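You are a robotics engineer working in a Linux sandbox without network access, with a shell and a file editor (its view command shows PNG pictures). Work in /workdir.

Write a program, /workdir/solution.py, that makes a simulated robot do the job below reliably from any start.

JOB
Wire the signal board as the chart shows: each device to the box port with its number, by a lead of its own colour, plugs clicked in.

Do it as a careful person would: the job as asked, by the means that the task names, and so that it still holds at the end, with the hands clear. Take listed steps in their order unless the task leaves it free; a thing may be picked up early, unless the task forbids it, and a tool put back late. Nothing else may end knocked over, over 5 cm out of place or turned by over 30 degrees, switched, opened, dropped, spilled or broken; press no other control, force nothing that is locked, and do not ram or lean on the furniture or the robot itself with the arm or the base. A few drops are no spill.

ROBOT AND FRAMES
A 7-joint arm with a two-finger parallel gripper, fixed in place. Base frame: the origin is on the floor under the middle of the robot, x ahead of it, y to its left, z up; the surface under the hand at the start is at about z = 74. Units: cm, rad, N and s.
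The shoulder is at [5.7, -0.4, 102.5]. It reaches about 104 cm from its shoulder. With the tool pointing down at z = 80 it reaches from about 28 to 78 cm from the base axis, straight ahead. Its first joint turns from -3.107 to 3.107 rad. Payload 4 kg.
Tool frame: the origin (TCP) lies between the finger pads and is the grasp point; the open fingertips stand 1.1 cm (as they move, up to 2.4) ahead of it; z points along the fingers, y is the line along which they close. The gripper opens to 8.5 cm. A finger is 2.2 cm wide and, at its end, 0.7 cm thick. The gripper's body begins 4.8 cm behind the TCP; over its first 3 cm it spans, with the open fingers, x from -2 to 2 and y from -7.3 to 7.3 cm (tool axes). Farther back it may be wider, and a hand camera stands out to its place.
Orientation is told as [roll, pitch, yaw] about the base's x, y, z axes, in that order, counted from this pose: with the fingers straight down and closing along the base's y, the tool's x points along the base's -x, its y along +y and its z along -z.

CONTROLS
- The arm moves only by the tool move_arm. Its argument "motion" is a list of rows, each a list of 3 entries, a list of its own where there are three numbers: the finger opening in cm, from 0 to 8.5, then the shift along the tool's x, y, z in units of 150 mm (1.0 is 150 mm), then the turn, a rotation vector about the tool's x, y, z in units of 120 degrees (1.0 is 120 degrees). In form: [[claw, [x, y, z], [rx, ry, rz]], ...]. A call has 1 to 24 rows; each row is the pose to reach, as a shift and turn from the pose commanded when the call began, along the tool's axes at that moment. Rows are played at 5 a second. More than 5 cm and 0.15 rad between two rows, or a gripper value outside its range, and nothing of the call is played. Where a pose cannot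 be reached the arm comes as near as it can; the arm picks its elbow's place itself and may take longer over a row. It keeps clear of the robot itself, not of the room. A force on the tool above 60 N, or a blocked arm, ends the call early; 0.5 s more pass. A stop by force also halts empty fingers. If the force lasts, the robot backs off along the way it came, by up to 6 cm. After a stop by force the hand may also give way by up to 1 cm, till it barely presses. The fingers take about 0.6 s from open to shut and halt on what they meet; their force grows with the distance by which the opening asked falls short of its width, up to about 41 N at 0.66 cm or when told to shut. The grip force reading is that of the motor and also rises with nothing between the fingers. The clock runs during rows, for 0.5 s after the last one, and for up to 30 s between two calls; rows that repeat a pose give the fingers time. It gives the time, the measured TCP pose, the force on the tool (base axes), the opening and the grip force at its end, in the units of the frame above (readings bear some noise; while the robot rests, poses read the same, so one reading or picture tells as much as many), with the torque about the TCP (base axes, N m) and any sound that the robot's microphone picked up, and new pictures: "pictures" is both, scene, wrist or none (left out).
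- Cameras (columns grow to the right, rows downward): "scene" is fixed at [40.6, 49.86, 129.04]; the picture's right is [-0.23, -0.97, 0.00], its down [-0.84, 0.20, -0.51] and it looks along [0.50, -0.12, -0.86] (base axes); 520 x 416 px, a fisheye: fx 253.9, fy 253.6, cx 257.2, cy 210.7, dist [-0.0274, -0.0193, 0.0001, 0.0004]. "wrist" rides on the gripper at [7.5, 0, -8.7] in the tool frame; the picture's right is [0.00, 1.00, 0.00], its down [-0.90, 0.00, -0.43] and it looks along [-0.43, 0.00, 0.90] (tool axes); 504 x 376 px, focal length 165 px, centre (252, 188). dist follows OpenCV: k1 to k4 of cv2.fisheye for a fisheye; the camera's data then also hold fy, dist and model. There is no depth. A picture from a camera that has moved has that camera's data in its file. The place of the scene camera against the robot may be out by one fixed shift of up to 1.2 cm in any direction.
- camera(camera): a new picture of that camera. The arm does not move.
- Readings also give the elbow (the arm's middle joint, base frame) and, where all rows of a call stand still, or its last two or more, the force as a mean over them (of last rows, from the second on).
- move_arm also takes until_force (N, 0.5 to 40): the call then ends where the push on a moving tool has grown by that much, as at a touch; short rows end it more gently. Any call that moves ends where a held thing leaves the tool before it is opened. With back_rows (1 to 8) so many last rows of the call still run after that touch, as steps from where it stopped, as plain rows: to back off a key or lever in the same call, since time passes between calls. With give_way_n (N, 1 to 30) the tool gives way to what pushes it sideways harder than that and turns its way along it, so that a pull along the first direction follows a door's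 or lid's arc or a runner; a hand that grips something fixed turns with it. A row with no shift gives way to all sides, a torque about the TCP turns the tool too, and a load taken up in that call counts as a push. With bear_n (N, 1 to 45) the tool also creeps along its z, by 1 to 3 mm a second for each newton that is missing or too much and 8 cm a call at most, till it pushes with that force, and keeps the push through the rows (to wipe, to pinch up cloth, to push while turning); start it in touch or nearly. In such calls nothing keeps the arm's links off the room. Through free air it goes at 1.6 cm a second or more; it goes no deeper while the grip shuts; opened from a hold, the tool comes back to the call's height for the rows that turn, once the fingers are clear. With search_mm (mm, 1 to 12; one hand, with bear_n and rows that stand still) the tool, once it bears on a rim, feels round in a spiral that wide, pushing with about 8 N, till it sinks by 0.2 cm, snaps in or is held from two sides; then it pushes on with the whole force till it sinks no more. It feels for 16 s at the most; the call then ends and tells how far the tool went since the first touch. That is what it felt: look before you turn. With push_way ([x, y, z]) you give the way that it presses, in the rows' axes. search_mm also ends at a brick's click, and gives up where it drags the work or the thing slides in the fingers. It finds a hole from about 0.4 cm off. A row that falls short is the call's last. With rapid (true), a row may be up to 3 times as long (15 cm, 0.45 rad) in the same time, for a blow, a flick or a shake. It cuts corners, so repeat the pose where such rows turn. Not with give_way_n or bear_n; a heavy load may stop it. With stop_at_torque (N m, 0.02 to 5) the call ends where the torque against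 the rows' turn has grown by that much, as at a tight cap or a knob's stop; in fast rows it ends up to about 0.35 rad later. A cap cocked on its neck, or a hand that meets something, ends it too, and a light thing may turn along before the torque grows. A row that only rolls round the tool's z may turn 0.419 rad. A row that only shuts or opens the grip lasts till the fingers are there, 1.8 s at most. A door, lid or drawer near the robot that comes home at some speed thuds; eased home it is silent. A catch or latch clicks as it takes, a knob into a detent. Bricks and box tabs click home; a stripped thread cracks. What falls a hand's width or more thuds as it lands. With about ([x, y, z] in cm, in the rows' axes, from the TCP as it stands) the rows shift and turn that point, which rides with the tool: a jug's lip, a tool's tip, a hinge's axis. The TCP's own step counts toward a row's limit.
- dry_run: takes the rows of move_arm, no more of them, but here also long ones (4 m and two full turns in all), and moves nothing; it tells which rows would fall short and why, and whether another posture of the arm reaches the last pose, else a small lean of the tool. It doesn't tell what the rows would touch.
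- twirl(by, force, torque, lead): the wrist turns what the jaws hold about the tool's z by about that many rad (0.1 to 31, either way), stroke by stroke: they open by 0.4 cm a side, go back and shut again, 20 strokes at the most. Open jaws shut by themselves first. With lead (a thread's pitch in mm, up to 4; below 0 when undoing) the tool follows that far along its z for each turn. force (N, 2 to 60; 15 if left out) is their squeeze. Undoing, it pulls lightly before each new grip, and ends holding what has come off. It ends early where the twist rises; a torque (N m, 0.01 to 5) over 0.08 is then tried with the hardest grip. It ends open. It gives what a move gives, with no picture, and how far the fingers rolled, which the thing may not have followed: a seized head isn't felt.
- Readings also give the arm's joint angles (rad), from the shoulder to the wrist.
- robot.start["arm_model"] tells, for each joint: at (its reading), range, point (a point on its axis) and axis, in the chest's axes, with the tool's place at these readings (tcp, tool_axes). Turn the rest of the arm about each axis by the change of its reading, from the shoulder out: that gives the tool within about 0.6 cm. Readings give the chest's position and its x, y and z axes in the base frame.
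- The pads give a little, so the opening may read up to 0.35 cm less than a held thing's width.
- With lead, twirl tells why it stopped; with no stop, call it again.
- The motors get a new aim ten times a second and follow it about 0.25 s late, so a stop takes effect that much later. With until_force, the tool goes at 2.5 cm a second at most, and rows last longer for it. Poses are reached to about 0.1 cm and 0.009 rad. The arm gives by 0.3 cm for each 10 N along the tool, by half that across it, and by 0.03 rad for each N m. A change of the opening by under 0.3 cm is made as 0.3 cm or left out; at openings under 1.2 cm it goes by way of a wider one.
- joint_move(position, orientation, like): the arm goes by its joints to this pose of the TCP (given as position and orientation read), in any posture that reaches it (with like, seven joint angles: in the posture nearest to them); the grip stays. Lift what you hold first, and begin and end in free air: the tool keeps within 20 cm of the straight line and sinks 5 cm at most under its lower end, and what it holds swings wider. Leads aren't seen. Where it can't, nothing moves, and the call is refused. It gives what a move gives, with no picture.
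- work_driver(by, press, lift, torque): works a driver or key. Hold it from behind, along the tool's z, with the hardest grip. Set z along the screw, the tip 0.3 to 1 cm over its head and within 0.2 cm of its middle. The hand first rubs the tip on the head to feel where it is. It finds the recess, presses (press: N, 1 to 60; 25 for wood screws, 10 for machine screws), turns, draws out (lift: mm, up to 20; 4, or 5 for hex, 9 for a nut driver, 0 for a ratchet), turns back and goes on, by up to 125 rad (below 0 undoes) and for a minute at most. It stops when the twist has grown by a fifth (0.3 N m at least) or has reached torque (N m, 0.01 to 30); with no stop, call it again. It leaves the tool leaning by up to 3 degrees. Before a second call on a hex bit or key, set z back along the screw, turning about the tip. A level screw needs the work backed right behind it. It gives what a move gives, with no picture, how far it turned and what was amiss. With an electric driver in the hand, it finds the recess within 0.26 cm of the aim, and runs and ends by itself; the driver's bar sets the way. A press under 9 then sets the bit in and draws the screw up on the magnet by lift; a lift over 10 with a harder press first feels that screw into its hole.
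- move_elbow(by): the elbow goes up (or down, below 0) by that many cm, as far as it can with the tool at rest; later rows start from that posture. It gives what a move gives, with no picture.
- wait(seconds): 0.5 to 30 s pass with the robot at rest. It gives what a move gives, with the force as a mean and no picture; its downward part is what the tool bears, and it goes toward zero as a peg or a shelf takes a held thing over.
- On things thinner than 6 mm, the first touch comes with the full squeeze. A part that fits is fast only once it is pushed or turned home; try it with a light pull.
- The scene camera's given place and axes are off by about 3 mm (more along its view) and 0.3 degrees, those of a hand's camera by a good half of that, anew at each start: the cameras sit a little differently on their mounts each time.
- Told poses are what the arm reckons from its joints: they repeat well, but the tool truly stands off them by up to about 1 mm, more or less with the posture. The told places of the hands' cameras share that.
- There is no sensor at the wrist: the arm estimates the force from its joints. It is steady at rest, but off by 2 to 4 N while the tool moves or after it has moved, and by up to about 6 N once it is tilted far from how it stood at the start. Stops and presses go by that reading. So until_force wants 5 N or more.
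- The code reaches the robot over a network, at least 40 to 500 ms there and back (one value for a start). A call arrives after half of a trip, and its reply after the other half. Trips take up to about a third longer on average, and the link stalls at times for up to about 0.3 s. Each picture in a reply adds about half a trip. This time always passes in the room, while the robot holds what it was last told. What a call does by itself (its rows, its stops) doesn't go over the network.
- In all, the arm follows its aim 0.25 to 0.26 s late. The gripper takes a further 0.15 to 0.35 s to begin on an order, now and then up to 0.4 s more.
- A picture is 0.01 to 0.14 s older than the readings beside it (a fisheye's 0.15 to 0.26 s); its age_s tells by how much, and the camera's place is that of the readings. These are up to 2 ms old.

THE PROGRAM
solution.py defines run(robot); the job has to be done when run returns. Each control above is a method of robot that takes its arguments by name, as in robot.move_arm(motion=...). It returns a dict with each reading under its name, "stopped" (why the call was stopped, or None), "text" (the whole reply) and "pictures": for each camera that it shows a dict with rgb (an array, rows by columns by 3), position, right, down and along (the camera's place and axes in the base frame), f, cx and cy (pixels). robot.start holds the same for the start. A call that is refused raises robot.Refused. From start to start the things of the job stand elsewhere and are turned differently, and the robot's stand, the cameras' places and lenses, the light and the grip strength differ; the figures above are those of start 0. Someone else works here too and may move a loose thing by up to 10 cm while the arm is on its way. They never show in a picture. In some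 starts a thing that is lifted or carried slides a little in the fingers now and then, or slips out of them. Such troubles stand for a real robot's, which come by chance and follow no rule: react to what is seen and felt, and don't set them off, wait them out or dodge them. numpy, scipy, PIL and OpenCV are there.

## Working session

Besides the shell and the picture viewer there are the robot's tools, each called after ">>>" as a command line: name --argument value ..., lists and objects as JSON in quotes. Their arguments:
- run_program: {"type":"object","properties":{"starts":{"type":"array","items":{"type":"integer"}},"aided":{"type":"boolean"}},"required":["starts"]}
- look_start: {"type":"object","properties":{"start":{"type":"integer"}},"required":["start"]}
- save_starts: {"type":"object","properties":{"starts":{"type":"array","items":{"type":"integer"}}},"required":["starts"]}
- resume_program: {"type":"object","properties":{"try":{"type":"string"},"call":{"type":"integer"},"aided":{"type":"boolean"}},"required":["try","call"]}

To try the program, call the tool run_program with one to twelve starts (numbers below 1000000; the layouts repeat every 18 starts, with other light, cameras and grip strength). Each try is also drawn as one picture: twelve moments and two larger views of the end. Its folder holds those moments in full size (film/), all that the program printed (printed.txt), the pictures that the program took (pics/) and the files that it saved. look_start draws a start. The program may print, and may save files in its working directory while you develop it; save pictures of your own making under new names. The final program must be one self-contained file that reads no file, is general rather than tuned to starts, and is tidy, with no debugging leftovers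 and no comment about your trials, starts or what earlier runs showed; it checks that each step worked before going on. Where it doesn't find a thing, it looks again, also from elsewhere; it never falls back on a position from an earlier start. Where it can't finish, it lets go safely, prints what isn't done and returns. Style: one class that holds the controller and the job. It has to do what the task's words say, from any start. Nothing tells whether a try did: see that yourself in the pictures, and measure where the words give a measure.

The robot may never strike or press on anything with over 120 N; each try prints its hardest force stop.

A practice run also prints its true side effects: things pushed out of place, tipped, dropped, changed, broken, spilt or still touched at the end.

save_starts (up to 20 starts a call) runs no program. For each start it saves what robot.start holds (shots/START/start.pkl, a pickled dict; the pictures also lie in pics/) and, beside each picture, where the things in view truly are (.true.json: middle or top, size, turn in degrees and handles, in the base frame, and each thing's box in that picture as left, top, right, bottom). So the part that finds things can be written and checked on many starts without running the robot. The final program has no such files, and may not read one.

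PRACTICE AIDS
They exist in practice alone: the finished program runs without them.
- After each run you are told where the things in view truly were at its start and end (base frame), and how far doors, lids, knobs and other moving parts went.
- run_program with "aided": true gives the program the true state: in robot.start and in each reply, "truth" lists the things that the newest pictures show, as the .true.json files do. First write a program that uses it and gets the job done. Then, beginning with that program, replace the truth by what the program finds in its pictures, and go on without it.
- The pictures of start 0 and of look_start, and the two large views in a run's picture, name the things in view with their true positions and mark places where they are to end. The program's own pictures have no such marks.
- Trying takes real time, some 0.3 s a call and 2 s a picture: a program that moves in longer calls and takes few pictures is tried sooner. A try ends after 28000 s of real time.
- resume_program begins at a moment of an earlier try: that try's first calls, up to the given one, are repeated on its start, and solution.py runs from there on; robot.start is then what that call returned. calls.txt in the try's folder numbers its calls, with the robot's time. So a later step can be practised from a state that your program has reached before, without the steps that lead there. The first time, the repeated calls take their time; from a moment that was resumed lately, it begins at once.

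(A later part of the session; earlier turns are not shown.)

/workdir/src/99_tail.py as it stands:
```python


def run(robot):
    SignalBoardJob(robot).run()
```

View /workdir/v/s.png

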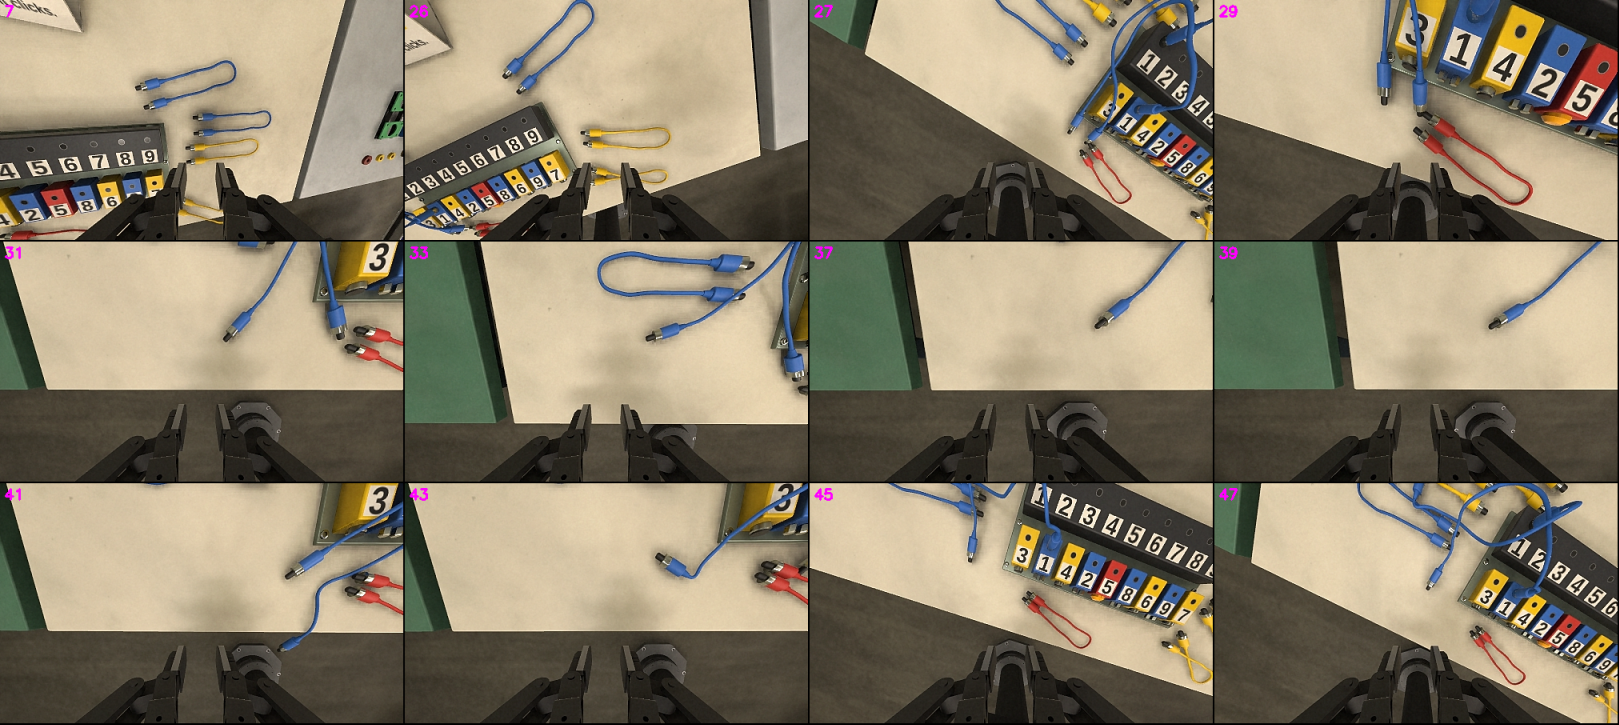

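```bash
cd /workdir; ls; wc -l src/*; cat build.sh; cat src/00_head* src/10_kin* src/20_motion*
```

```text
__pycache__
build.sh
core.py
d_a.py
d_b.py
d_c.py
d_g.py
d_l.py
d_p.py
d_s.py
d_survey.py
d_t.py
d_u.py
d_v.py
d_x.py
d_z.py
dev_common.py
e1.py
e2.py
e3.py
ed.py
fails.py
fall.py
geo.py
hv.py
lg.sh
lib.py
mk.sh
off.py
pics
runs
sc.py
sheet.py
shots
shots.py
sm.py
sock.py
solution.py
src
src_036
start0
t_cal.py
t_chk.py
t_chk2.py
t_chk3.py
t_ins.py
t_ins2.py
t_plug.py
t_reach.py
t_smoke.py
t_surv.py
v
view.py
zs.py
  188 src/00_head.py
  182 src/10_kin.py
  180 src/20_motion.py
   59 src/30_pictures.py
  170 src/40_board.py
  200 src/50_plugs.py
  236 src/60_grasp.py
  253 src/70_insert.py
  292 src/80_job.py
    4 src/99_tail.py
 1764 total
#!/bin/bash
# build.sh            -> final solution.py ; build.sh dev_file -> dev solution.py
cd /workdir
cat $(ls src/*.py | grep -v 99_) > core.py
if [ -z "$1" ]; then cat core.py src/99_tail.py > solution.py; else cat core.py dev_common.py "$1" > solution.py; fi
python3 -m py_compile solution.py
"""Wires the signal board: each device to the box port with its number.

Lengths are in cm, angles in rad, forces in N.  The board's frame has its origin
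in the socket of the middle device, u towards the box, v to the left and w up.
"""
from types import SimpleNamespace as Record

import cv2
import numpy as np
from scipy.ndimage import map_coordinates
from scipy.optimize import least_squares, linear_sum_assignment
from scipy.spatial.transform import Rotation

UP = np.array([0.0, 0.0, 1.0])
DOWN_AXES = np.diag([1.0, -1.0, -1.0])      # fingers down, camera on the far side
TOLD_AXES = np.diag([-1.0, 1.0, -1.0])      # the pose that orientations are told from

# The board, in its own frame.
SLOTS = 9
PITCH = 4.2
BOARD_HEIGHT = 4.0
PORT_U = 9.1
PORT_LABEL_U = 5.9
DEVICE_LABEL_U = -2.8
LABEL_SIZE = 2.7
DEVICE_SPAN = (-4.35, 1.6, 1.6)             # from u, to u, half width
BOX_SPAN = (4.25, 10.85, 19.0)
PLATE_SPAN = (-5.9, 11.2, 20.3)

# The chart, which leans back on its stand.
CHART_SIZE = (42.0, 29.7)
CHART_LEAN = np.radians(30)
CHART_TILES = (3.85, 9.5, 19.6)             # from, to along its slope, half width

# A plug along its axis, from the middle of its coloured barrel.
PLUG_RADIUS = 0.8
TIP = 3.1
PIN_LENGTH = 1.0
TAIL = -2.25
BARREL = ((-1.15, 0.8), (1.15, 0.8))        # both rims of each part: place, radius
BOOT = ((TAIL, 0.3), (-1.15, 0.55))
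NUT = ((1.15, 0.78), (2.1, 0.78))
PIN = ((2.1, 0.41), (TIP, 0.41))
CABLE = ((-4.0, 0.27), (TAIL, 0.27))
COLOURS = ("yellow", "blue", "red")

# The hand, in the tool frame.
FINGER_END = 2.4
FINGER_HALF_WIDTH = 1.1
BITE = 0.62                                 # how far the fingers reach below a lying plug's axis
GRIP_PLACE = -0.1                           # where along the plug the pads pinch it
USUAL_HOLD = Record(centre=np.array([-0.4, 0.0, 1.85]), way=np.array([np.sin(0.7), 0.0, np.cos(0.7)]))
PADS = 32
# Ways to pinch a plug: the lean of the fingers against it, whether the camera is over its tail, and a cost.
STEEP = ((50, 0, 0.0), (54, 0, 0.1), (46, 0, 0.3), (42, 0, 0.6), (58, 0, 0.3), (62, 0, 0.6))
SHALLOW = ((-24, 1, 0.0), (-30, 1, 0.4), (-37, 1, 1.0), (50, 0, 2.0), (44, 0, 2.0), (38, 0, 2.2))
ROUGH = tuple((lean, flip, abs(lean) / 115) for lean in (0, -25, 25, 45, 55) for flip in (0, 1))
READY = 2.9                                 # opening that fits between the plugs of a pair


class Trouble(Exception):
    """A step did not work out; the message says which."""


def unit(v):
    v = np.asarray(v, float)
    return v / np.maximum(np.linalg.norm(v, axis=-1, keepdims=True), 1e-9)


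def length(v):
    return np.linalg.norm(v, axis=-1)


def wrap(angle):
    return (angle + np.pi) % (2 * np.pi) - np.pi


def level(heading):
    """The level unit vector with this heading."""
    return np.stack([np.cos(heading), np.sin(heading), np.zeros_like(heading)], -1)


def heading_of(v):
    return np.arctan2(v[..., 1], v[..., 0])


def grid(*choices):
    """All combinations of the choices, one array for each."""
    return [a.ravel() for a in np.meshgrid(*choices, indexing="ij")]


def ramp(x, low, high):
    return np.clip((x - low) / (high - low), 0.0, 1.0)


def turn(vector):
    return Rotation.from_rotvec(vector).as_matrix()


def turn_between(start, end):
    """The rotation vector, in base axes, that takes one set of axes to another."""
    return Rotation.from_matrix(end @ np.swapaxes(start, -1, -2)).as_rotvec()


def attitude(angles):
    """Tool axes from [heading of the camera's side, lean of the fingers towards it, roll]."""
    angles = np.asarray(angles, float) * [1, -1, 1]
    flat = Rotation.from_euler("ZYX", angles.reshape(-1, 3)).as_matrix() @ DOWN_AXES
    return flat.reshape(angles.shape[:-1] + (3, 3))


def angles_of(axes):
    return Rotation.from_matrix(axes @ DOWN_AXES).as_euler("ZYX") * [1, -1, 1]


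def axes_from(z, x):
    """Tool axes with this z, and x as near to the given one as it can be."""
    z = unit(z)
    x = unit(x - z * np.dot(x, z))
    return np.column_stack([x, np.cross(z, x), z])


def segment_distance(points, a, b):
    share = np.clip((points - a) @ (b - a) / max(np.dot(b - a, b - a), 1e-9), 0, 1)
    return length(points - a - share[..., None] * (b - a))


def box_distance(points, low, high):
    out = np.maximum(np.asarray(low) - points, points - np.asarray(high))
    return length(np.maximum(out, 0)) + np.minimum(out.max(-1), 0)


def sample(image, pixels):
    """Interpolated values of an image at an array of (column, row) positions."""
    flat = np.asarray(pixels, np.float32).reshape(-1, 2)
    count = len(flat)
    flat = np.concatenate([flat, np.zeros((-count % 1024, 2), np.float32)]).reshape(-1, 1024, 2)
    values = cv2.remap(image, flat, None, cv2.INTER_LINEAR, borderMode=cv2.BORDER_CONSTANT)
    return values.reshape((-1,) + image.shape[2:])[:count].reshape(pixels.shape[:-1] + image.shape[2:])


def correlate(image, pattern, floor):
    """Normalised correlation that stays near zero where the image varies by less than the floor."""
    pattern = (pattern - pattern.mean()) / (pattern.std() * pattern.size)
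    window = np.full(pattern.shape, 1 / pattern.size, np.float32)
    mean, square = (cv2.matchTemplate(i, window, cv2.TM_CCORR) for i in (image, image * image))
    spread = np.sqrt(np.maximum(square - mean * mean, 0) + floor ** 2)
    return cv2.matchTemplate(image, pattern.astype(np.float32), cv2.TM_CCORR) / spread


def peak(score):
    """Row and column of the highest value, to a fraction (None at the border), and that value."""
    row, column = np.unravel_index(np.argmax(score), score.shape)
    top = score[row, column]
    if not (0 < row < score.shape[0] - 1 and 0 < column < score.shape[1] - 1):
        return None, top
    before = np.array([score[row - 1, column], score[row, column - 1]])
    after = np.array([score[row + 1, column], score[row, column + 1]])
    return np.array([row, column]) + (after - before) / (2 * (2 * top - before - after) + 1e-9), top


class SignalBoardJob:
    """The arm's controller and the wiring job."""

    def __init__(self, robot):
        self.robot = robot
        self.board = None
        self.chart = None
        self.table = 74.0
        self.edge = -np.inf
        self.white = np.ones(3, np.float32)
        self.wires = []
        self.sweep = 1
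        self.seated = set()
        self.loose = []
        self.stale = []
        self.misses = []
        self.held = None
        self.ground = self.clutter = None
        self.thicket = Record(sockets=set(), depth=None)
        self.clicked = self.popped = False
        self.idle = 0.0
        self.note(robot.start)
        self.aim = (self.position, self.axes)
        self.opening = min(8.5, robot.start["grip_width"])
        self.read_arm_model(robot.start)
        self.read_camera_mount(robot.start["pictures"]["wrist"])

    # ------------------------------------------------------------ kinematics

    def read_arm_model(self, start):
        model = start["arm_model"]
        chest, origin = np.array(start["chest axes"]).T, np.array(start["chest position"])
        axis = unit(model["axis"]) @ chest.T
        cross = np.array([np.cross(np.eye(3), a) for a in axis])
        low, high = np.array(model["range"]).T
        self.arm = Record(
            zero=np.array(model["at"]), low=low, high=high, axis=axis,
            cross=cross, cross2=cross @ cross,
            point=np.array(model["point"]) @ chest.T + origin,
            tcp=chest @ model["tcp"] + origin, axes=chest @ np.array(model["tool_axes"]).T)

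    def forward(self, joints):
        """TCP, tool axes, joint points and joint axes for each row of joint angles."""
        arm, count = self.arm, len(joints)
        change = joints - arm.zero
        steps = (np.eye(3) + np.sin(change)[..., None, None] * arm.cross
                 + (1 - np.cos(change))[..., None, None] * arm.cross2)
        rotation, shift = np.tile(np.eye(3), (count, 1, 1)), np.zeros((count, 3))
        points, axes = np.zeros((count, 7, 3)), np.zeros((count, 7, 3))
        for i in range(7):
            points[:, i] = rotation @ arm.point[i] + shift
            axes[:, i] = rotation @ arm.axis[i]
            rotation = rotation @ steps[:, i]
            shift = points[:, i] - rotation @ arm.point[i]
        return rotation @ arm.tcp + shift, rotation @ arm.axes, points, axes

    def approach_joints(self, joints, positions, axes, rounds, margin=0.02, relax=0.0):
        """Least-motion steps towards the poses, as the arm makes them; gives joints and misses."""
        low, high = self.arm.low + margin, self.arm.high - margin
        for done in range(rounds + 1):
            tcp, tool, points, joint_axes = self.forward(joints)
            error = np.hstack([(positions - tcp) / 30, turn_between(tool, axes)])
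            miss = length(error)
            if done == rounds:
                return joints, miss
            error *= np.minimum(1, 0.4 / np.maximum(miss, 1e-9))[:, None]
            swing = np.cross(joint_axes, tcp[:, None] - points) / 30
            jacobian = np.concatenate([swing, joint_axes], 2).transpose(0, 2, 1)
            wish = np.zeros_like(joints)
            if done < rounds - 4:
                wish[:, 2] = -relax * joints[:, 2]
            free = np.ones_like(joints)
            for _ in range(2):
                usable = jacobian * free[:, None]
                rest = error - (usable @ wish[..., None])[..., 0]
                gram = usable @ usable.transpose(0, 2, 1) + 1e-3 * np.eye(6)
                step = wish * free + (usable.transpose(0, 2, 1) @ np.linalg.solve(gram, rest[..., None]))[..., 0]
                blocked = ((joints + step < low) | (joints + step > high)) & (free > 0)
                if not blocked.any():
                    break
                free[blocked] = 0
            joints = np.clip(joints + step, low, high)

    def postures(self, positions, axes):
        """Elbow-up joint angles for each pose, and how awkward they are (inf: out of reach)."""
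        away = positions - self.arm.point[0]
        azimuth = np.arctan2(away[:, 1], away[:, 0])
        seeds = np.tile([0.0, 0.7, 0.0, 1.3, 0.0, 1.1, 0.0], (len(positions), 1))
        seeds[:, 0] = azimuth
        seeds[:, 6] = np.clip(wrap(angles_of(axes)[:, 0] - azimuth), -2.6, 2.6)
        joints, miss = self.approach_joints(seeds, positions, axes, 26, margin=0.06, relax=0.3)
        return joints, np.where(miss < 0.003, self.awkwardness(joints), np.inf)

    def awkwardness(self, joints):
        """Grows near joint limits, with a straight wrist or elbow, and with the elbow aside."""
        room = np.minimum(joints - self.arm.low, self.arm.high - joints)
        return (ramp(room, 0.4, 0.0).sum(-1) + 2 * ramp(np.abs(joints[..., 5]), 0.45, 0.1)
                + 1.5 * ramp(joints[..., 3], 0.55, 0.15) + 0.5 * joints[..., 2] ** 2)

    @staticmethod
    def is_flipped(joints):
        """Whether the wrist is turned over and bent the other way."""
        return (joints[..., 5] < 0) & (np.abs(joints[..., 4]) > np.pi / 2)

    def follow(self, joints, positions, axes):
        """Joint angles along paths (path, step, ...) and whether the arm can keep to each."""
        joints = np.array(np.broadcast_to(joints, (len(positions), 7)))
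        track, sound = [], np.ones(len(positions), bool)
        for step in range(positions.shape[1]):
            after, miss = self.approach_joints(joints, positions[:, step], axes[:, step], 3)
            sound &= (miss < 0.006) & (np.abs(after - joints).max(1) < 0.9)
            track.append(after)
            joints = after
        return np.stack(track, 1), sound

    # ------------------------------------------------------------- clearance

    @staticmethod
    def hand_balls(opening):
        """Balls (x, y, z, radius) that fill the hand; the first PADS of them are the finger pads."""
        half, pads, rest = opening / 2, [], []
        end = FINGER_END - 1.3 * (opening / 8.5) ** 3
        for side in (-1, 1):
            for x in (-0.8, 0.0, 0.8):
                for z, radius in ((0.33, 0.35), (1.1, 0.42), (2.0, 0.46), (3.0, 0.5)):
                    pads.append((x * (1.1 - radius) / 0.8, side * (half + radius), end - z, radius))
            pads += [(x, side * (half + y), end, 0) for x in (-FINGER_HALF_WIDTH, FINGER_HALF_WIDTH) for y in (0, 0.6)]
            knuckle = 5.3 + 0.17 * half
            for x in (-0.6, 0.6):
                rest.append((x, side * (half + 0.7), end - 4.5, 0.8))
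                for share in (0.0, 0.33, 0.67, 1.0):
                    y = half + 2.3 + share * (knuckle - half - 2.3)
                    rest.append((x, side * y, end - 5.1 - 4.4 * share, 0.85))
            rest += [(x, side * (0.5 * half + 0.8), z, 0.8) for x in (-1.1, 1.1) for z in (-4.0, -5.8)]
            rest += [(0, side * 2.4, -8.8, 2.1), (0, side * 0.8, -7.0, 2.0)]
            rest += [(-4.6, side * 0.8, z, 1.35) for z in (-10.1, -12.0)]
            rest += [(6.9, side * y, -16.0, 1.8) for y in (1.0, 3.0)]
        rest += [(0, 0, z, 3.9) for z in (-13.0, -16.5, -20.0, -24.0)]
        rest += [(1.6, 0, -1.5, 1.3), (0, 0, -30.0, 5.2), (8.7, 0, -10.5, 1.95), (5.5, 0, -12.2, 1.0)]
        return np.array(pads + rest)

    def hand_at(self, positions, axes, opening, with_plug=True):
        balls = self.hand_balls(opening)
        if self.held is not None and with_plug:
            balls = np.vstack([balls] + [[*(self.held.centre + s * self.held.way), 0.5] for s in (1.5, TIP - 0.5)])
        return positions[..., None, :] + balls[:, :3] @ np.swapaxes(axes, -1, -2), balls[:, 3]

    def to_board(self, points):
        return (points - self.board.origin) @ self.board.axes

    def from_board(self, points):
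        return self.board.origin + np.asarray(points, float) @ self.board.axes.T

    def fixture_gap(self, points):
        """Distance to the board, the plugs in it, the chart and the benches next door."""
        if self.board is None:
            return points[..., 2] - self.table - 10
        local = self.to_board(points)
        gap = np.maximum(64 - np.abs(local[..., 1]), local[..., 2] - 12)
        row = (DEVICE_SPAN[0], DEVICE_SPAN[1], PITCH * (SLOTS - 1) / 2 + DEVICE_SPAN[2])
        fittings = (DEVICE_SPAN[0] - 1.4, DEVICE_SPAN[0], row[2])
        for (near, far, half), top in ((row, 0), (BOX_SPAN, 0), (fittings, -0.7), (PLATE_SPAN, -3.4)):
            gap = np.minimum(gap, box_distance(local, (near, -half, -9), (far, half, top)))
        for socket in self.seated:
            u, v, _ = self.socket_local(socket)
            aside = np.hypot(local[..., 0] - u, local[..., 1] - v)
            for top, radius in ((2.6, PLUG_RADIUS), (3.9, 0.4)):
                gap = np.minimum(gap, np.hypot(aside, np.maximum(local[..., 2] - top, 0)) - radius)
        if self.chart is not None:
            on_chart = (points - self.chart.origin) @ self.chart.axes
            gap = np.minimum(gap, box_distance(on_chart, self.chart.low, self.chart.high))
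        return gap

    def arm_gap(self, joints):
        """Least distance of the forearm from the table and the fixtures."""
        points = self.forward(joints.reshape(-1, 7))[2]
        shares = np.linspace(0, 1, 4)[:, None]
        forearm = points[:, None, 3] * (1 - shares) + points[:, None, 5] * shares
        gap = np.minimum(self.fixture_gap(forearm), forearm[..., 2] - self.table - 4)
        return (gap.min(1) - 5.5).reshape(joints.shape[:-1])

    def tangle(self, points, radii):
        """How deep balls reach into the space that the plugged leads take up."""
        if not self.seated:
            return np.zeros(points.shape[:-1])
        corner = np.array([-12.0, -38.0, -5.0])
        if self.thicket.sockets != self.seated:
            cells = corner + np.moveaxis(np.indices((39, 77, 31)), 0, -1)
            depth = np.full(cells.shape[:-1], -9.0)
            for centre, reach in self.arches():
                depth = np.maximum(depth, reach - length(cells - centre))
            self.thicket = Record(sockets=set(self.seated), depth=depth)
        cells = np.moveaxis(self.to_board(points) - corner, -1, 0)
        return np.maximum(radii + map_coordinates(self.thicket.depth, cells, order=1, cval=-9.0), 0)

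    def arches(self):
        """Balls, in the board's frame, along the courses that plugged leads take: upright or fallen towards the finished side."""
        for wire in self.wires:
            ends = [self.socket_local(socket) for socket in (wire.device, wire.port) if socket in self.seated]
            for end in ends:
                yield end + 5.5 * UP, 1.5
            if len(ends) == 2:
                span = ends[1] - ends[0]
                aside = unit(self.sweep * unit(np.cross(UP, span)) + [0.35, 0, 0])
                for lean, angle in zip(*grid([0.1, 0.8, 1.5], np.linspace(0.15, np.pi - 0.15, 11))):
                    rise = np.sin(angle)
                    foot = ends[0] + span * (1 - np.cos(angle)) / 2 + (3.5 + 2.5 * np.sqrt(rise)) * UP
                    yield foot + 9.5 * rise ** 2 * (np.cos(lean) * UP + np.sin(lean) * aside), 0.6 + 1.8 * rise ** 2

    # ---------------------------------------------------------------- motion

    def note(self, reply):
        self.reply = reply
        self.clicked |= "snap" in str(reply.get("heard"))
        self.popped |= "pop" in str(reply.get("heard"))
        self.position = np.array(reply["position"], float)
        self.axes = Rotation.from_euler("xyz", reply["orientation"]).as_matrix() @ TOLD_AXES
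        self.joints = np.array(reply["joint angles"], float)

    def play(self, poses, opening=None, **options):
        """Plays poses as rows; False where the arm was stopped or fell short."""
        if opening is not None:
            self.opening = opening
        for first in range(0, len(poses), 24):
            position, axes = self.aim
            chunk = poses[first:first + 24]
            rows = [[float(self.opening), (axes.T @ (p - position) / 15).tolist(),
                     (axes.T @ turn_between(axes, a) / np.radians(120)).tolist()] for p, a in chunk]
            try:
                self.note(self.robot.move_arm(motion=rows, **options))
            except self.robot.Refused as refusal:
                raise Trouble("a move was refused: %s" % refusal) from None
            if self.reply["stopped"] or "out of reach" in self.reply["text"]:
                self.aim = (self.position, self.axes)
                return False
            self.aim = chunk[-1]
        return True

    def line(self, position, axes=None, step=3.0, start=None):
        """Poses along a straight line from the commanded pose."""
        from_position, from_axes = self.aim if start is None else start
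        vector = np.zeros(3) if axes is None else turn_between(from_axes, axes)
        count = int(max(1, np.ceil(length(position - from_position) / step), np.ceil(length(vector) / 0.13)))
        return [(from_position + (position - from_position) * k / count, turn(vector * k / count) @ from_axes)
                for k in range(1, count + 1)]

    def glide(self, position, axes=None, step=3.0, rest=0, **options):
        poses = self.line(position, axes, step)
        return self.play(poses + poses[-1:] * rest, **options)

    def grip(self, opening):
        self.play([self.aim] * 3, opening=opening)
        return self.reply["grip_width"]

    def station(self, position, axes):
        """A pose as [x, y, z, heading, lean, roll], its heading unwound as the last joint needs it."""
        angles = angles_of(axes)
        away = position - self.arm.point[0]
        azimuth = np.arctan2(away[1], away[0])
        angles[0] = azimuth + wrap(angles[0] - azimuth)
        return np.concatenate([position, angles])

    def here(self):
        station = self.station(*self.aim)
        azimuth = np.arctan2(station[1] - self.arm.point[0, 1], station[0] - self.arm.point[0, 0])
        station[3] += 2 * np.pi * np.round((azimuth + self.joints[6] - station[3]) / (2 * np.pi))
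        return station

    @staticmethod
    def spread(stations, count=None, step=4.5):
        """Evenly timed stations along a chain of them, at the speed that rows allow."""
        stations = np.array(stations)
        legs = np.diff(stations, axis=0)
        rows = np.maximum(length(legs[:, :3]) / step, (length(legs[:, 3:5]) + np.abs(legs[:, 5])) / 0.14) + 1e-6
        if count is None:
            rows = np.ceil(rows - 1e-3) + 1e-6
            count = max(1, int(rows.sum()))
        clock = np.concatenate([[0], np.cumsum(rows)])
        times = np.linspace(0, clock[-1], count + 1)[1:]
        return np.column_stack([np.interp(times, clock, column) for column in stations.T]), clock[-1]

    def rate_routes(self, chains, joints, count=28):
        """Cost of each chain of stations (inf: not possible) and the joint angles at its end."""
        spread = [self.spread(chain, count) for chain in chains]
        stations = np.array([s for s, _ in spread])
        axes = attitude(stations[..., 3:])
        track, sound = self.follow(joints, stations[..., :3], axes)
        cost = np.full(len(chains), np.inf)
        if sound.any():
            points, radii = self.hand_at(stations[sound, :, :3], axes[sound], min(self.opening, READY))
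            gap = (np.minimum(self.fixture_gap(points), points[..., 2] - self.table - 0.5) - radii).min(2)
            allowed = np.minimum(1.5, np.minimum(gap[:, :1], gap[:, -1:]) - 0.3)
            clear = (gap > np.maximum(allowed, 0)).all(1) & (self.arm_gap(track[sound]) > 1).all(1)
            rows = np.array([r for _, r in spread])[sound]
            brush = self.tangle(points, radii).max(2).mean(1) * rows
            awkward = self.awkwardness(track[sound])
            flips = 60 * self.is_flipped(track[sound, -1]) + 12 * ramp(np.abs(track[sound, :, 5]).min(1), 0.3, 0.1)
            cost[sound] = np.where(clear, rows + 8 * brush + 4 * awkward.max(1) + 6 * awkward[:, -1] + flips, np.inf)
        return cost, track[:, -1]

    def raised(self, station, height, pull, upright):
        """The station at that height, drawn towards the robot and stood more upright."""
        out = station.copy()
        out[2] = max(station[2], self.table + height)
        out[:2] -= pull * unit(station[:2] - self.arm.point[0, :2])
        out[4:] *= 1 - upright
        return out

    def eased(self, station, amount):
        """The station with the hand's body leaning towards the robot, the more the farther off it is."""
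        away = station[:2] - self.arm.point[0, :2]
        angle = heading_of(away) - station[3]
        return station + amount * ramp(length(away), 45, 62) * np.array([0, 0, 0, 0, np.cos(angle), np.sin(angle)])

    def routes(self, start, goal):
        """Chains of stations that lead from start to goal, directly or over the top."""
        chains = [[start, goal]]
        for height in (12, 20, 28):
            for pull in (0, 10, 20):
                for upright in (0, 1):
                    ends = [self.raised(s, height, pull * ramp(length(s[:2]), 40, 60), upright) for s in (start, goal)]
                    chains.append([start, ends[0], ends[1], goal])
                    chains.append([start, (ends[0] + ends[1]) / 2, goal])
        return chains

    def play_stations(self, chain, rest=0, step=3.5):
        """Plays a chain of stations; with a plug in hand, smoothed so that its lead does not swing."""
        if self.held is None:
            parts = [self.spread(chain)[0]]
        else:
            stations = np.vstack([chain[0], self.spread(chain, step=step)[0]])
            cuts = np.linspace(0, len(stations) - 1, int(np.ceil((len(stations) - 1) / 19)) + 1).astype(int)
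            parts = [sum(stations[np.clip(np.arange(a + 1, b + 5) - lag, a, b)] for lag in range(5)) / 5
                     for a, b in zip(cuts, cuts[1:])]
        parts[-1] = np.vstack([parts[-1]] + [parts[-1][-1:]] * rest)
        return all(self.play(list(zip(part[:, :3], attitude(part[:, 3:])))) for part in parts)

    def swing(self, position, axes, joints):
        """A joint move in free air to a pose in the given posture."""
        orientation = Rotation.from_matrix(axes @ TOLD_AXES).as_euler("xyz")
        try:
            self.note(self.robot.joint_move(position=position.tolist(), orientation=orientation.tolist(),
                                            like=joints.tolist()))
        except self.robot.Refused:
            return False
        self.aim = (self.position, self.axes)
        return not self.reply["stopped"]

    def raise_elbow(self):
        try:
            self.note(self.robot.move_elbow(by=30))
        except self.robot.Refused:
            return
        self.aim = (self.position, self.axes)

    def take_route(self, plan, rest=1, step=3.5):
        """Plays the best of the chains that plan(here) offers; False if none is possible."""
        if self.held is None and self.is_flipped(self.joints):
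            self.take_ready_posture()
        for attempt in range(2):
            chains, extra = plan(self.here())
            cost, ends = self.rate_routes(chains, self.joints)
            best = int(np.argmin(cost + extra))
            drifted = attempt == 0 and abs(self.joints[2]) > 0.5 and abs(ends[best, 2]) > 0.8
            if np.isfinite(cost[best]) and not drifted:
                if self.play_stations(chains[best], rest, step):
                    self.aim = (self.position, self.axes)
                    return True
                if self.reply["stopped"]:
                    raise Trouble("the hand was stopped on its way: " + self.reply["stopped"])
            self.raise_elbow()
        return False

    def travel(self, position, axes, rest=1):
        """Moves the hand through free air to a pose; False if there is no way."""
        return self.take_route(lambda here: (self.routes(here, self.station(position, axes)), 0), rest)

    def take_ready_posture(self):
        """Brings the arm, from any posture, to the elbow-up one with the camera on the far side."""
        if self.position[2] < self.table + 28:
            self.glide(self.raised(self.here(), 30, 12 * ramp(length(self.position[:2]), 55, 80), 0)[:3])
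        for position in (np.array([42.0, 0.5 * self.position[1], self.table + 32]), self.position + 4 * UP):
            for heading in (0.0, np.sign(self.joints[6]) * 1.5):
                axes = attitude([heading, 0.2, 0])
                joints, awkward = self.postures(position[None], axes[None])
                if np.isfinite(awkward[0]) and self.swing(position, axes, joints[0]):
                    return
        self.raise_elbow()
```

```bash
cd /workdir; cat src/30_pictures* src/40_board*
```

```text
    # -------------------------------------------------------------- pictures

    def read_camera_mount(self, picture):
        axes = np.column_stack([picture["right"], picture["down"], picture["along"]])
        self.mount = Record(position=self.axes.T @ (picture["position"] - self.position),
                            axes=Rotation.from_matrix(self.axes.T @ axes).as_matrix())

    def shoot(self):
        """A wrist picture with the tool's pose and a mask of what the hand does not hide."""
        reply = self.robot.camera(camera="wrist")
        if "position" in reply:
            self.note(reply)
        picture = reply["pictures"]["wrist"]
        rgb = np.asarray(picture["rgb"], np.float32)
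        rows, columns = np.indices(rgb.shape[:2])
        free = rows < picture["cy"] + 4 + 0.6 * np.maximum(np.abs(columns - picture["cx"]) - 50, 0)
        return Record(rgb=rgb, free=free.astype(np.float32), f=picture["f"], tcp=self.position, tool=self.axes, tints={},
                      centre=np.array([picture["cx"], picture["cy"]]) - 0.5)

    def eye(self, shot, mount=None):
        mount = mount or self.mount
        return shot.tcp + shot.tool @ mount.position, shot.tool @ mount.axes

    def project(self, shot, points, mount=None):
        position, axes = self.eye(shot, mount)
        local = (points - position) @ axes
        return shot.centre + shot.f * local[..., :2] / np.maximum(local[..., 2:], 1e-3)

    def rays(self, shot, pixels):
        flat = (pixels - shot.centre) / shot.f
        return unit(np.concatenate([flat, np.ones_like(flat[..., :1])], -1) @ self.eye(shot)[1].T)

    def look(self, target, distance, heading, lean=0.0, strict=1.0):
        """Takes a picture of a point from about this distance and attitude; None if it can't."""
        shots = self.look_from([target], distance, heading, lean, strict)
        return shots and shots[0]

    def look_from(self, targets, distance, heading, lean, strict):
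        """Takes a picture of each point, all in one attitude; None if it can't."""
        wishes = np.column_stack(grid([0, -0.5, 0.5, -1.0, 1.0, -1.6, 1.6], [0, 0.25, 0.5, 0.75, -0.25],
                                      [0, -0.25, 0.25, -0.5, 0.5], [0, 4, 9]))
        axes = attitude(np.array([heading, lean, 0]) + wishes[:, :3])
        offsets = -(distance + wishes[:, 3:]) * axes[:, :, 2] - axes @ self.mount.position
        cost = strict * np.abs(wishes) @ [1.2, 3.0, 3.0, 0.25]
        order = np.argsort(cost)
        for batch in (order[:60], order):
            total = cost[batch] + np.max([self.pose_cost(target + offsets[batch], axes[batch], READY, margin=2.0)
                                          for target in targets], 0)
            if total.min() < cost[batch].max() + 1:
                break
        for k in batch[np.argsort(total)[:min(3, np.isfinite(total).sum())]]:
            shots = []
            for target in targets:
                if self.travel(target + offsets[k], axes[k], rest=2):
                    shots.append(self.shoot())
            if len(shots) == len(targets):
                return shots
        return None

    # ----------------------------------------------------------------- board

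    @staticmethod
    def slot_v(slot):
        return PITCH * ((SLOTS - 1) / 2 - slot)

    def socket_local(self, socket):
        row, slot = socket
        return np.array([PORT_U if row == "port" else 0.0, self.slot_v(slot), 0.0])

    def socket_point(self, socket):
        return self.from_board(self.socket_local(socket))

    def saturation(self, rgb):
        rgb = rgb / self.white
        return (rgb.max(-1) - rgb.min(-1)) / (rgb.max(-1) + 10)

    def read_white(self, shot):
        """Takes the tint of the bright table as the neutral colour."""
        pixels = shot.rgb[shot.free > 0]
        tint = np.median(pixels[pixels.mean(1) >= np.percentile(pixels.mean(1), 70)], axis=0)
        self.white = tint / tint.mean()

    def spot_board(self, shot):
        """Rough board pose from one picture, by matching its pattern from above; None if unseen."""
        scale = 3.0
        u, v = np.meshgrid(np.arange(-6, 12, 1 / scale), np.arange(-21, 21, 1 / scale), indexing="ij")
        across = np.abs((v + PITCH / 2) % PITCH - PITCH / 2)
        in_row = np.abs(v) < PITCH * SLOTS / 2
        device = in_row & (across < DEVICE_SPAN[2]) & (u > DEVICE_SPAN[0]) & (u < DEVICE_SPAN[1])
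        label = in_row & (across < LABEL_SIZE / 2) & (
            np.minimum(np.abs(u - PORT_LABEL_U), np.abs(u - DEVICE_LABEL_U)) < LABEL_SIZE / 2)
        box = in_row & (u > BOX_SPAN[0]) & (u < BOX_SPAN[1])
        grey = np.where(label, 0.7, np.where(box, 0.15, np.where(device, 0.5, np.where(in_row, 0.45, 0.8))))
        patterns = [cv2.GaussianBlur(p.astype(np.float32), (0, 0), 1) for p in (grey, device & ~label)]
        a, b = np.meshgrid(np.arange(-38, 38, 1 / scale), np.arange(-55, 55, 1 / scale), indexing="ij")
        images = (shot.rgb.mean(-1) * shot.free / 255, self.saturation(shot.rgb) * shot.free)
        best = (0.9, None)
        for height in self.table + BOARD_HEIGHT + np.array([0.0, -2.0, 2.0]):
            for heading in np.radians(np.arange(-30, 31, 2)):
                axes = turn(heading * UP)
                points = np.array([60.0, 0, height]) + np.stack([a, b, 0 * a], -1) @ axes.T
                pixels = self.project(shot, points)
                score = sum(correlate(sample(image, pixels), pattern, 0.04) for image, pattern in zip(images, patterns))
                peak = np.unravel_index(np.argmax(score), score.shape)
                if score[peak] > best[0]:
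                    best = (score[peak], Record(origin=points[peak] + axes @ [6, 21, 0], axes=axes))
        return best[1]

    def patch(self, shot, image, centre, half, scale):
        """The image as seen from above on a square of the board's top, far side up."""
        steps = np.arange(half * scale, -half * scale - 1, -1) / scale
        u, v = np.meshgrid(steps, steps, indexing="ij")
        return sample(image, self.project(shot, self.from_board(centre + np.stack([u, v, 0 * u], -1))))

    def sight_marks(self, shot, search):
        """Pairs of a board point and its pixel, for the labels and holes that show clearly."""
        scale, pairs = 20, []
        pale = 1 - self.saturation(shot.rgb)
        bright = shot.rgb.mean(-1) / np.percentile(shot.rgb, 95)
        steps = np.arange(-34, 35) / scale
        u, v = np.meshgrid(steps, steps)
        inset, radius = LABEL_SIZE / 2 - np.maximum(np.abs(u), np.abs(v)), np.hypot(u, v)[16:-16, 16:-16]
        square, disc = (edge * np.exp(-(edge / 0.16) ** 2) for edge in (inset, 0.5 - radius))
        ring = (1 - ((radius - 0.47) / 0.15) ** 2) * np.exp(-0.5 * ((radius - 0.47) / 0.15) ** 2)
        for row, image, pattern, floor in ((PORT_LABEL_U, bright, square, 0.1), (DEVICE_LABEL_U, pale, square, 0.1),
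                                           (0.0, pale, disc, 0.1), (PORT_U, bright, ring, 0.02)):
            for slot in range(SLOTS):
                point, half = np.array([row, self.slot_v(slot), 0]), len(pattern) // 2 / scale + search
                if self.patch(shot, shot.free, point, half, 2).min() < 0.9:
                    continue
                score = correlate(self.patch(shot, image, point, half, scale), pattern, floor)
                offset, height = peak(score)
                if offset is not None and height > 0.1:
                    seen = point + np.append(len(score) // 2 - offset, 0) / scale
                    pairs.append((point, self.project(shot, self.from_board(seen))))
        return pairs

    def feel_height(self):
        """The height of the box's top, by a light touch of the shut fingers; None if there is none."""
        spot = self.from_board([PORT_U - 1.2, self.slot_v(3.5), 0]) + FINGER_END * UP
        axes = attitude([heading_of(spot), 0.0, 0.0])
        self.opening = 1.3
        felt = None
        if self.travel(spot + 2.0 * UP, axes, rest=2):
            self.glide(spot + 0.8 * UP, rest=1)
            if not self.glide(spot - 1.2 * UP, step=0.15, until_force=6):
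                felt = self.position[2] - FINGER_END
            self.glide(spot + 5 * UP, opening=READY)
        return felt

    def calibrate(self, shots, height):
        """Fits the board's pose and the camera's mount to the marks in these pictures and the felt height."""
        mount, board, change = self.mount, self.board, np.zeros(10)

        def misfit(change, views):
            self.mount = Record(position=mount.position + mount.axes @ change[:3], axes=mount.axes @ turn(change[3:6]))
            self.board = Record(origin=board.origin + change[6:9], axes=turn(change[9] * UP) @ board.axes)
            errors = [(self.project(shot, self.from_board(points)) - pixels).ravel() for shot, points, pixels in views]
            errors.append(np.full(9, 0.0 if height is None else (self.board.origin[2] - height) / 0.06))
            return np.concatenate([np.concatenate(errors) / 0.8, change[:3] / [0.15, 0.15, 0.35], change[3:6] / 0.002])

        for search in (1.1, 0.4):
            sighted = [(shot, self.sight_marks(shot, search)) for shot in shots]
            views = [(shot, *map(np.array, zip(*pairs))) for shot, pairs in sighted if pairs]
            if sum(len(points) for _, points, _ in views) < 50:
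                return False
            change = least_squares(misfit, change, loss="soft_l1", args=(views,)).x
            errors = misfit(change, views)
        self.table = self.board.origin[2] - BOARD_HEIGHT
        return np.median(np.abs(errors)) < 0.7

    def find_chart(self, shot):
        """Places the chart, as an obstacle, by its row of coloured tiles."""
        image = self.saturation(shot.rgb) * shot.free
        slope, width = np.arange(0.5, 13, 0.5), np.arange(-60, 60, 0.5)
        tiles = np.outer((slope > CHART_TILES[0]) & (slope < CHART_TILES[1]),
                         np.abs(np.arange(-22, 22.1, 0.5)) < CHART_TILES[2]).astype(np.float32)
        distances, best = np.arange(14, 56, 0.7), 0.5
        for heading in np.radians(np.arange(-40, 41, 2.5)):
            axes = self.board.axes @ turn(heading * UP) @ turn([0, CHART_LEAN, 0])
            feet = self.from_board([0, 0, -BOARD_HEIGHT]) + np.outer(distances, np.cross(axes[:, 1], UP))
            points = feet[:, None, None] + slope[:, None, None] * axes[:, 2] + width[:, None] * axes[:, 1]
            strips = sample(image, self.project(shot, points)).reshape(-1, len(width))
            score = correlate(strips, tiles, 0.1)[::len(slope)]
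            row, column = np.unravel_index(np.argmax(score), score.shape)
            if score[row, column] > best:
                best = score[row, column]
                self.chart = Record(origin=feet[row] + (width[column] + 22) * axes[:, 1], axes=axes,
                                    low=(-0.8, -CHART_SIZE[0] / 2 - 1, -12), high=(16, CHART_SIZE[0] / 2 + 1, CHART_SIZE[1] + 1))
        return best > 0.5

    def find_edge(self, shot):
        """Notes where the table's front edge runs."""
        u, v = np.meshgrid(np.arange(PLATE_SPAN[0] - 1, -45, -0.25), np.arange(-40, 40, 0.5), indexing="ij")
        pixels = self.project(shot, self.from_board(np.stack([u, v, 0 * u - BOARD_HEIGHT], -1)))
        colour = np.median(sample(shot.rgb, pixels), axis=1)
        near = np.median(colour[:20], axis=0)
        beyond = np.abs(colour - near).mean(1) > 0.3 * near.mean()
        self.edge = u[np.argmax(beyond) if beyond.any() else -1, 0]

    def read_wiring(self, shots):
        """One wire for each device: its socket, the port with the same number and its colour."""
        likeness, votes, tints = np.zeros((SLOTS, SLOTS)), np.zeros((SLOTS, SLOTS)), np.zeros((SLOTS, len(COLOURS)))
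        for shot in shots:
            def label(row, slot, half):
                point = np.array([row, self.slot_v(slot), 0])
                if self.patch(shot, shot.free, point, LABEL_SIZE / 2, 4).min() > 0.9:
                    return self.patch(shot, shot.rgb.mean(-1), point, half, 10)
                return None

            ports = [label(PORT_LABEL_U, slot, 1.0) for slot in range(SLOTS)]
            for slot in range(SLOTS):
                device = label(DEVICE_LABEL_U, slot, 1.2)
                if device is None:
                    continue
                top = self.from_board([[-0.9, self.slot_v(slot) + side, 0] for side in (-0.9, 0.9)])
                tints[slot] += [sample(self.tint(shot, colour), self.project(shot, top)).sum() for colour in COLOURS]
                for number, port in enumerate(ports):
                    if port is not None:
                        likeness[slot, number] += correlate(device, port, 2.0).max()
                        votes[slot, number] += 1
        likeness /= np.maximum(votes, 1)
        numbers = linear_sum_assignment(-likeness)[1]
        if likeness[np.arange(SLOTS), numbers].min() < 0.75 or tints.max(1).min() < 1:
            return None
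        return [Record(device=("device", slot), port=("port", int(number)), colour=COLOURS[np.argmax(tints[slot])],
                       end=None, bend=0, inwards=0.0, others=[], styles=STEEP, moves=0, steps=0)
                for slot, number in enumerate(numbers)]
```

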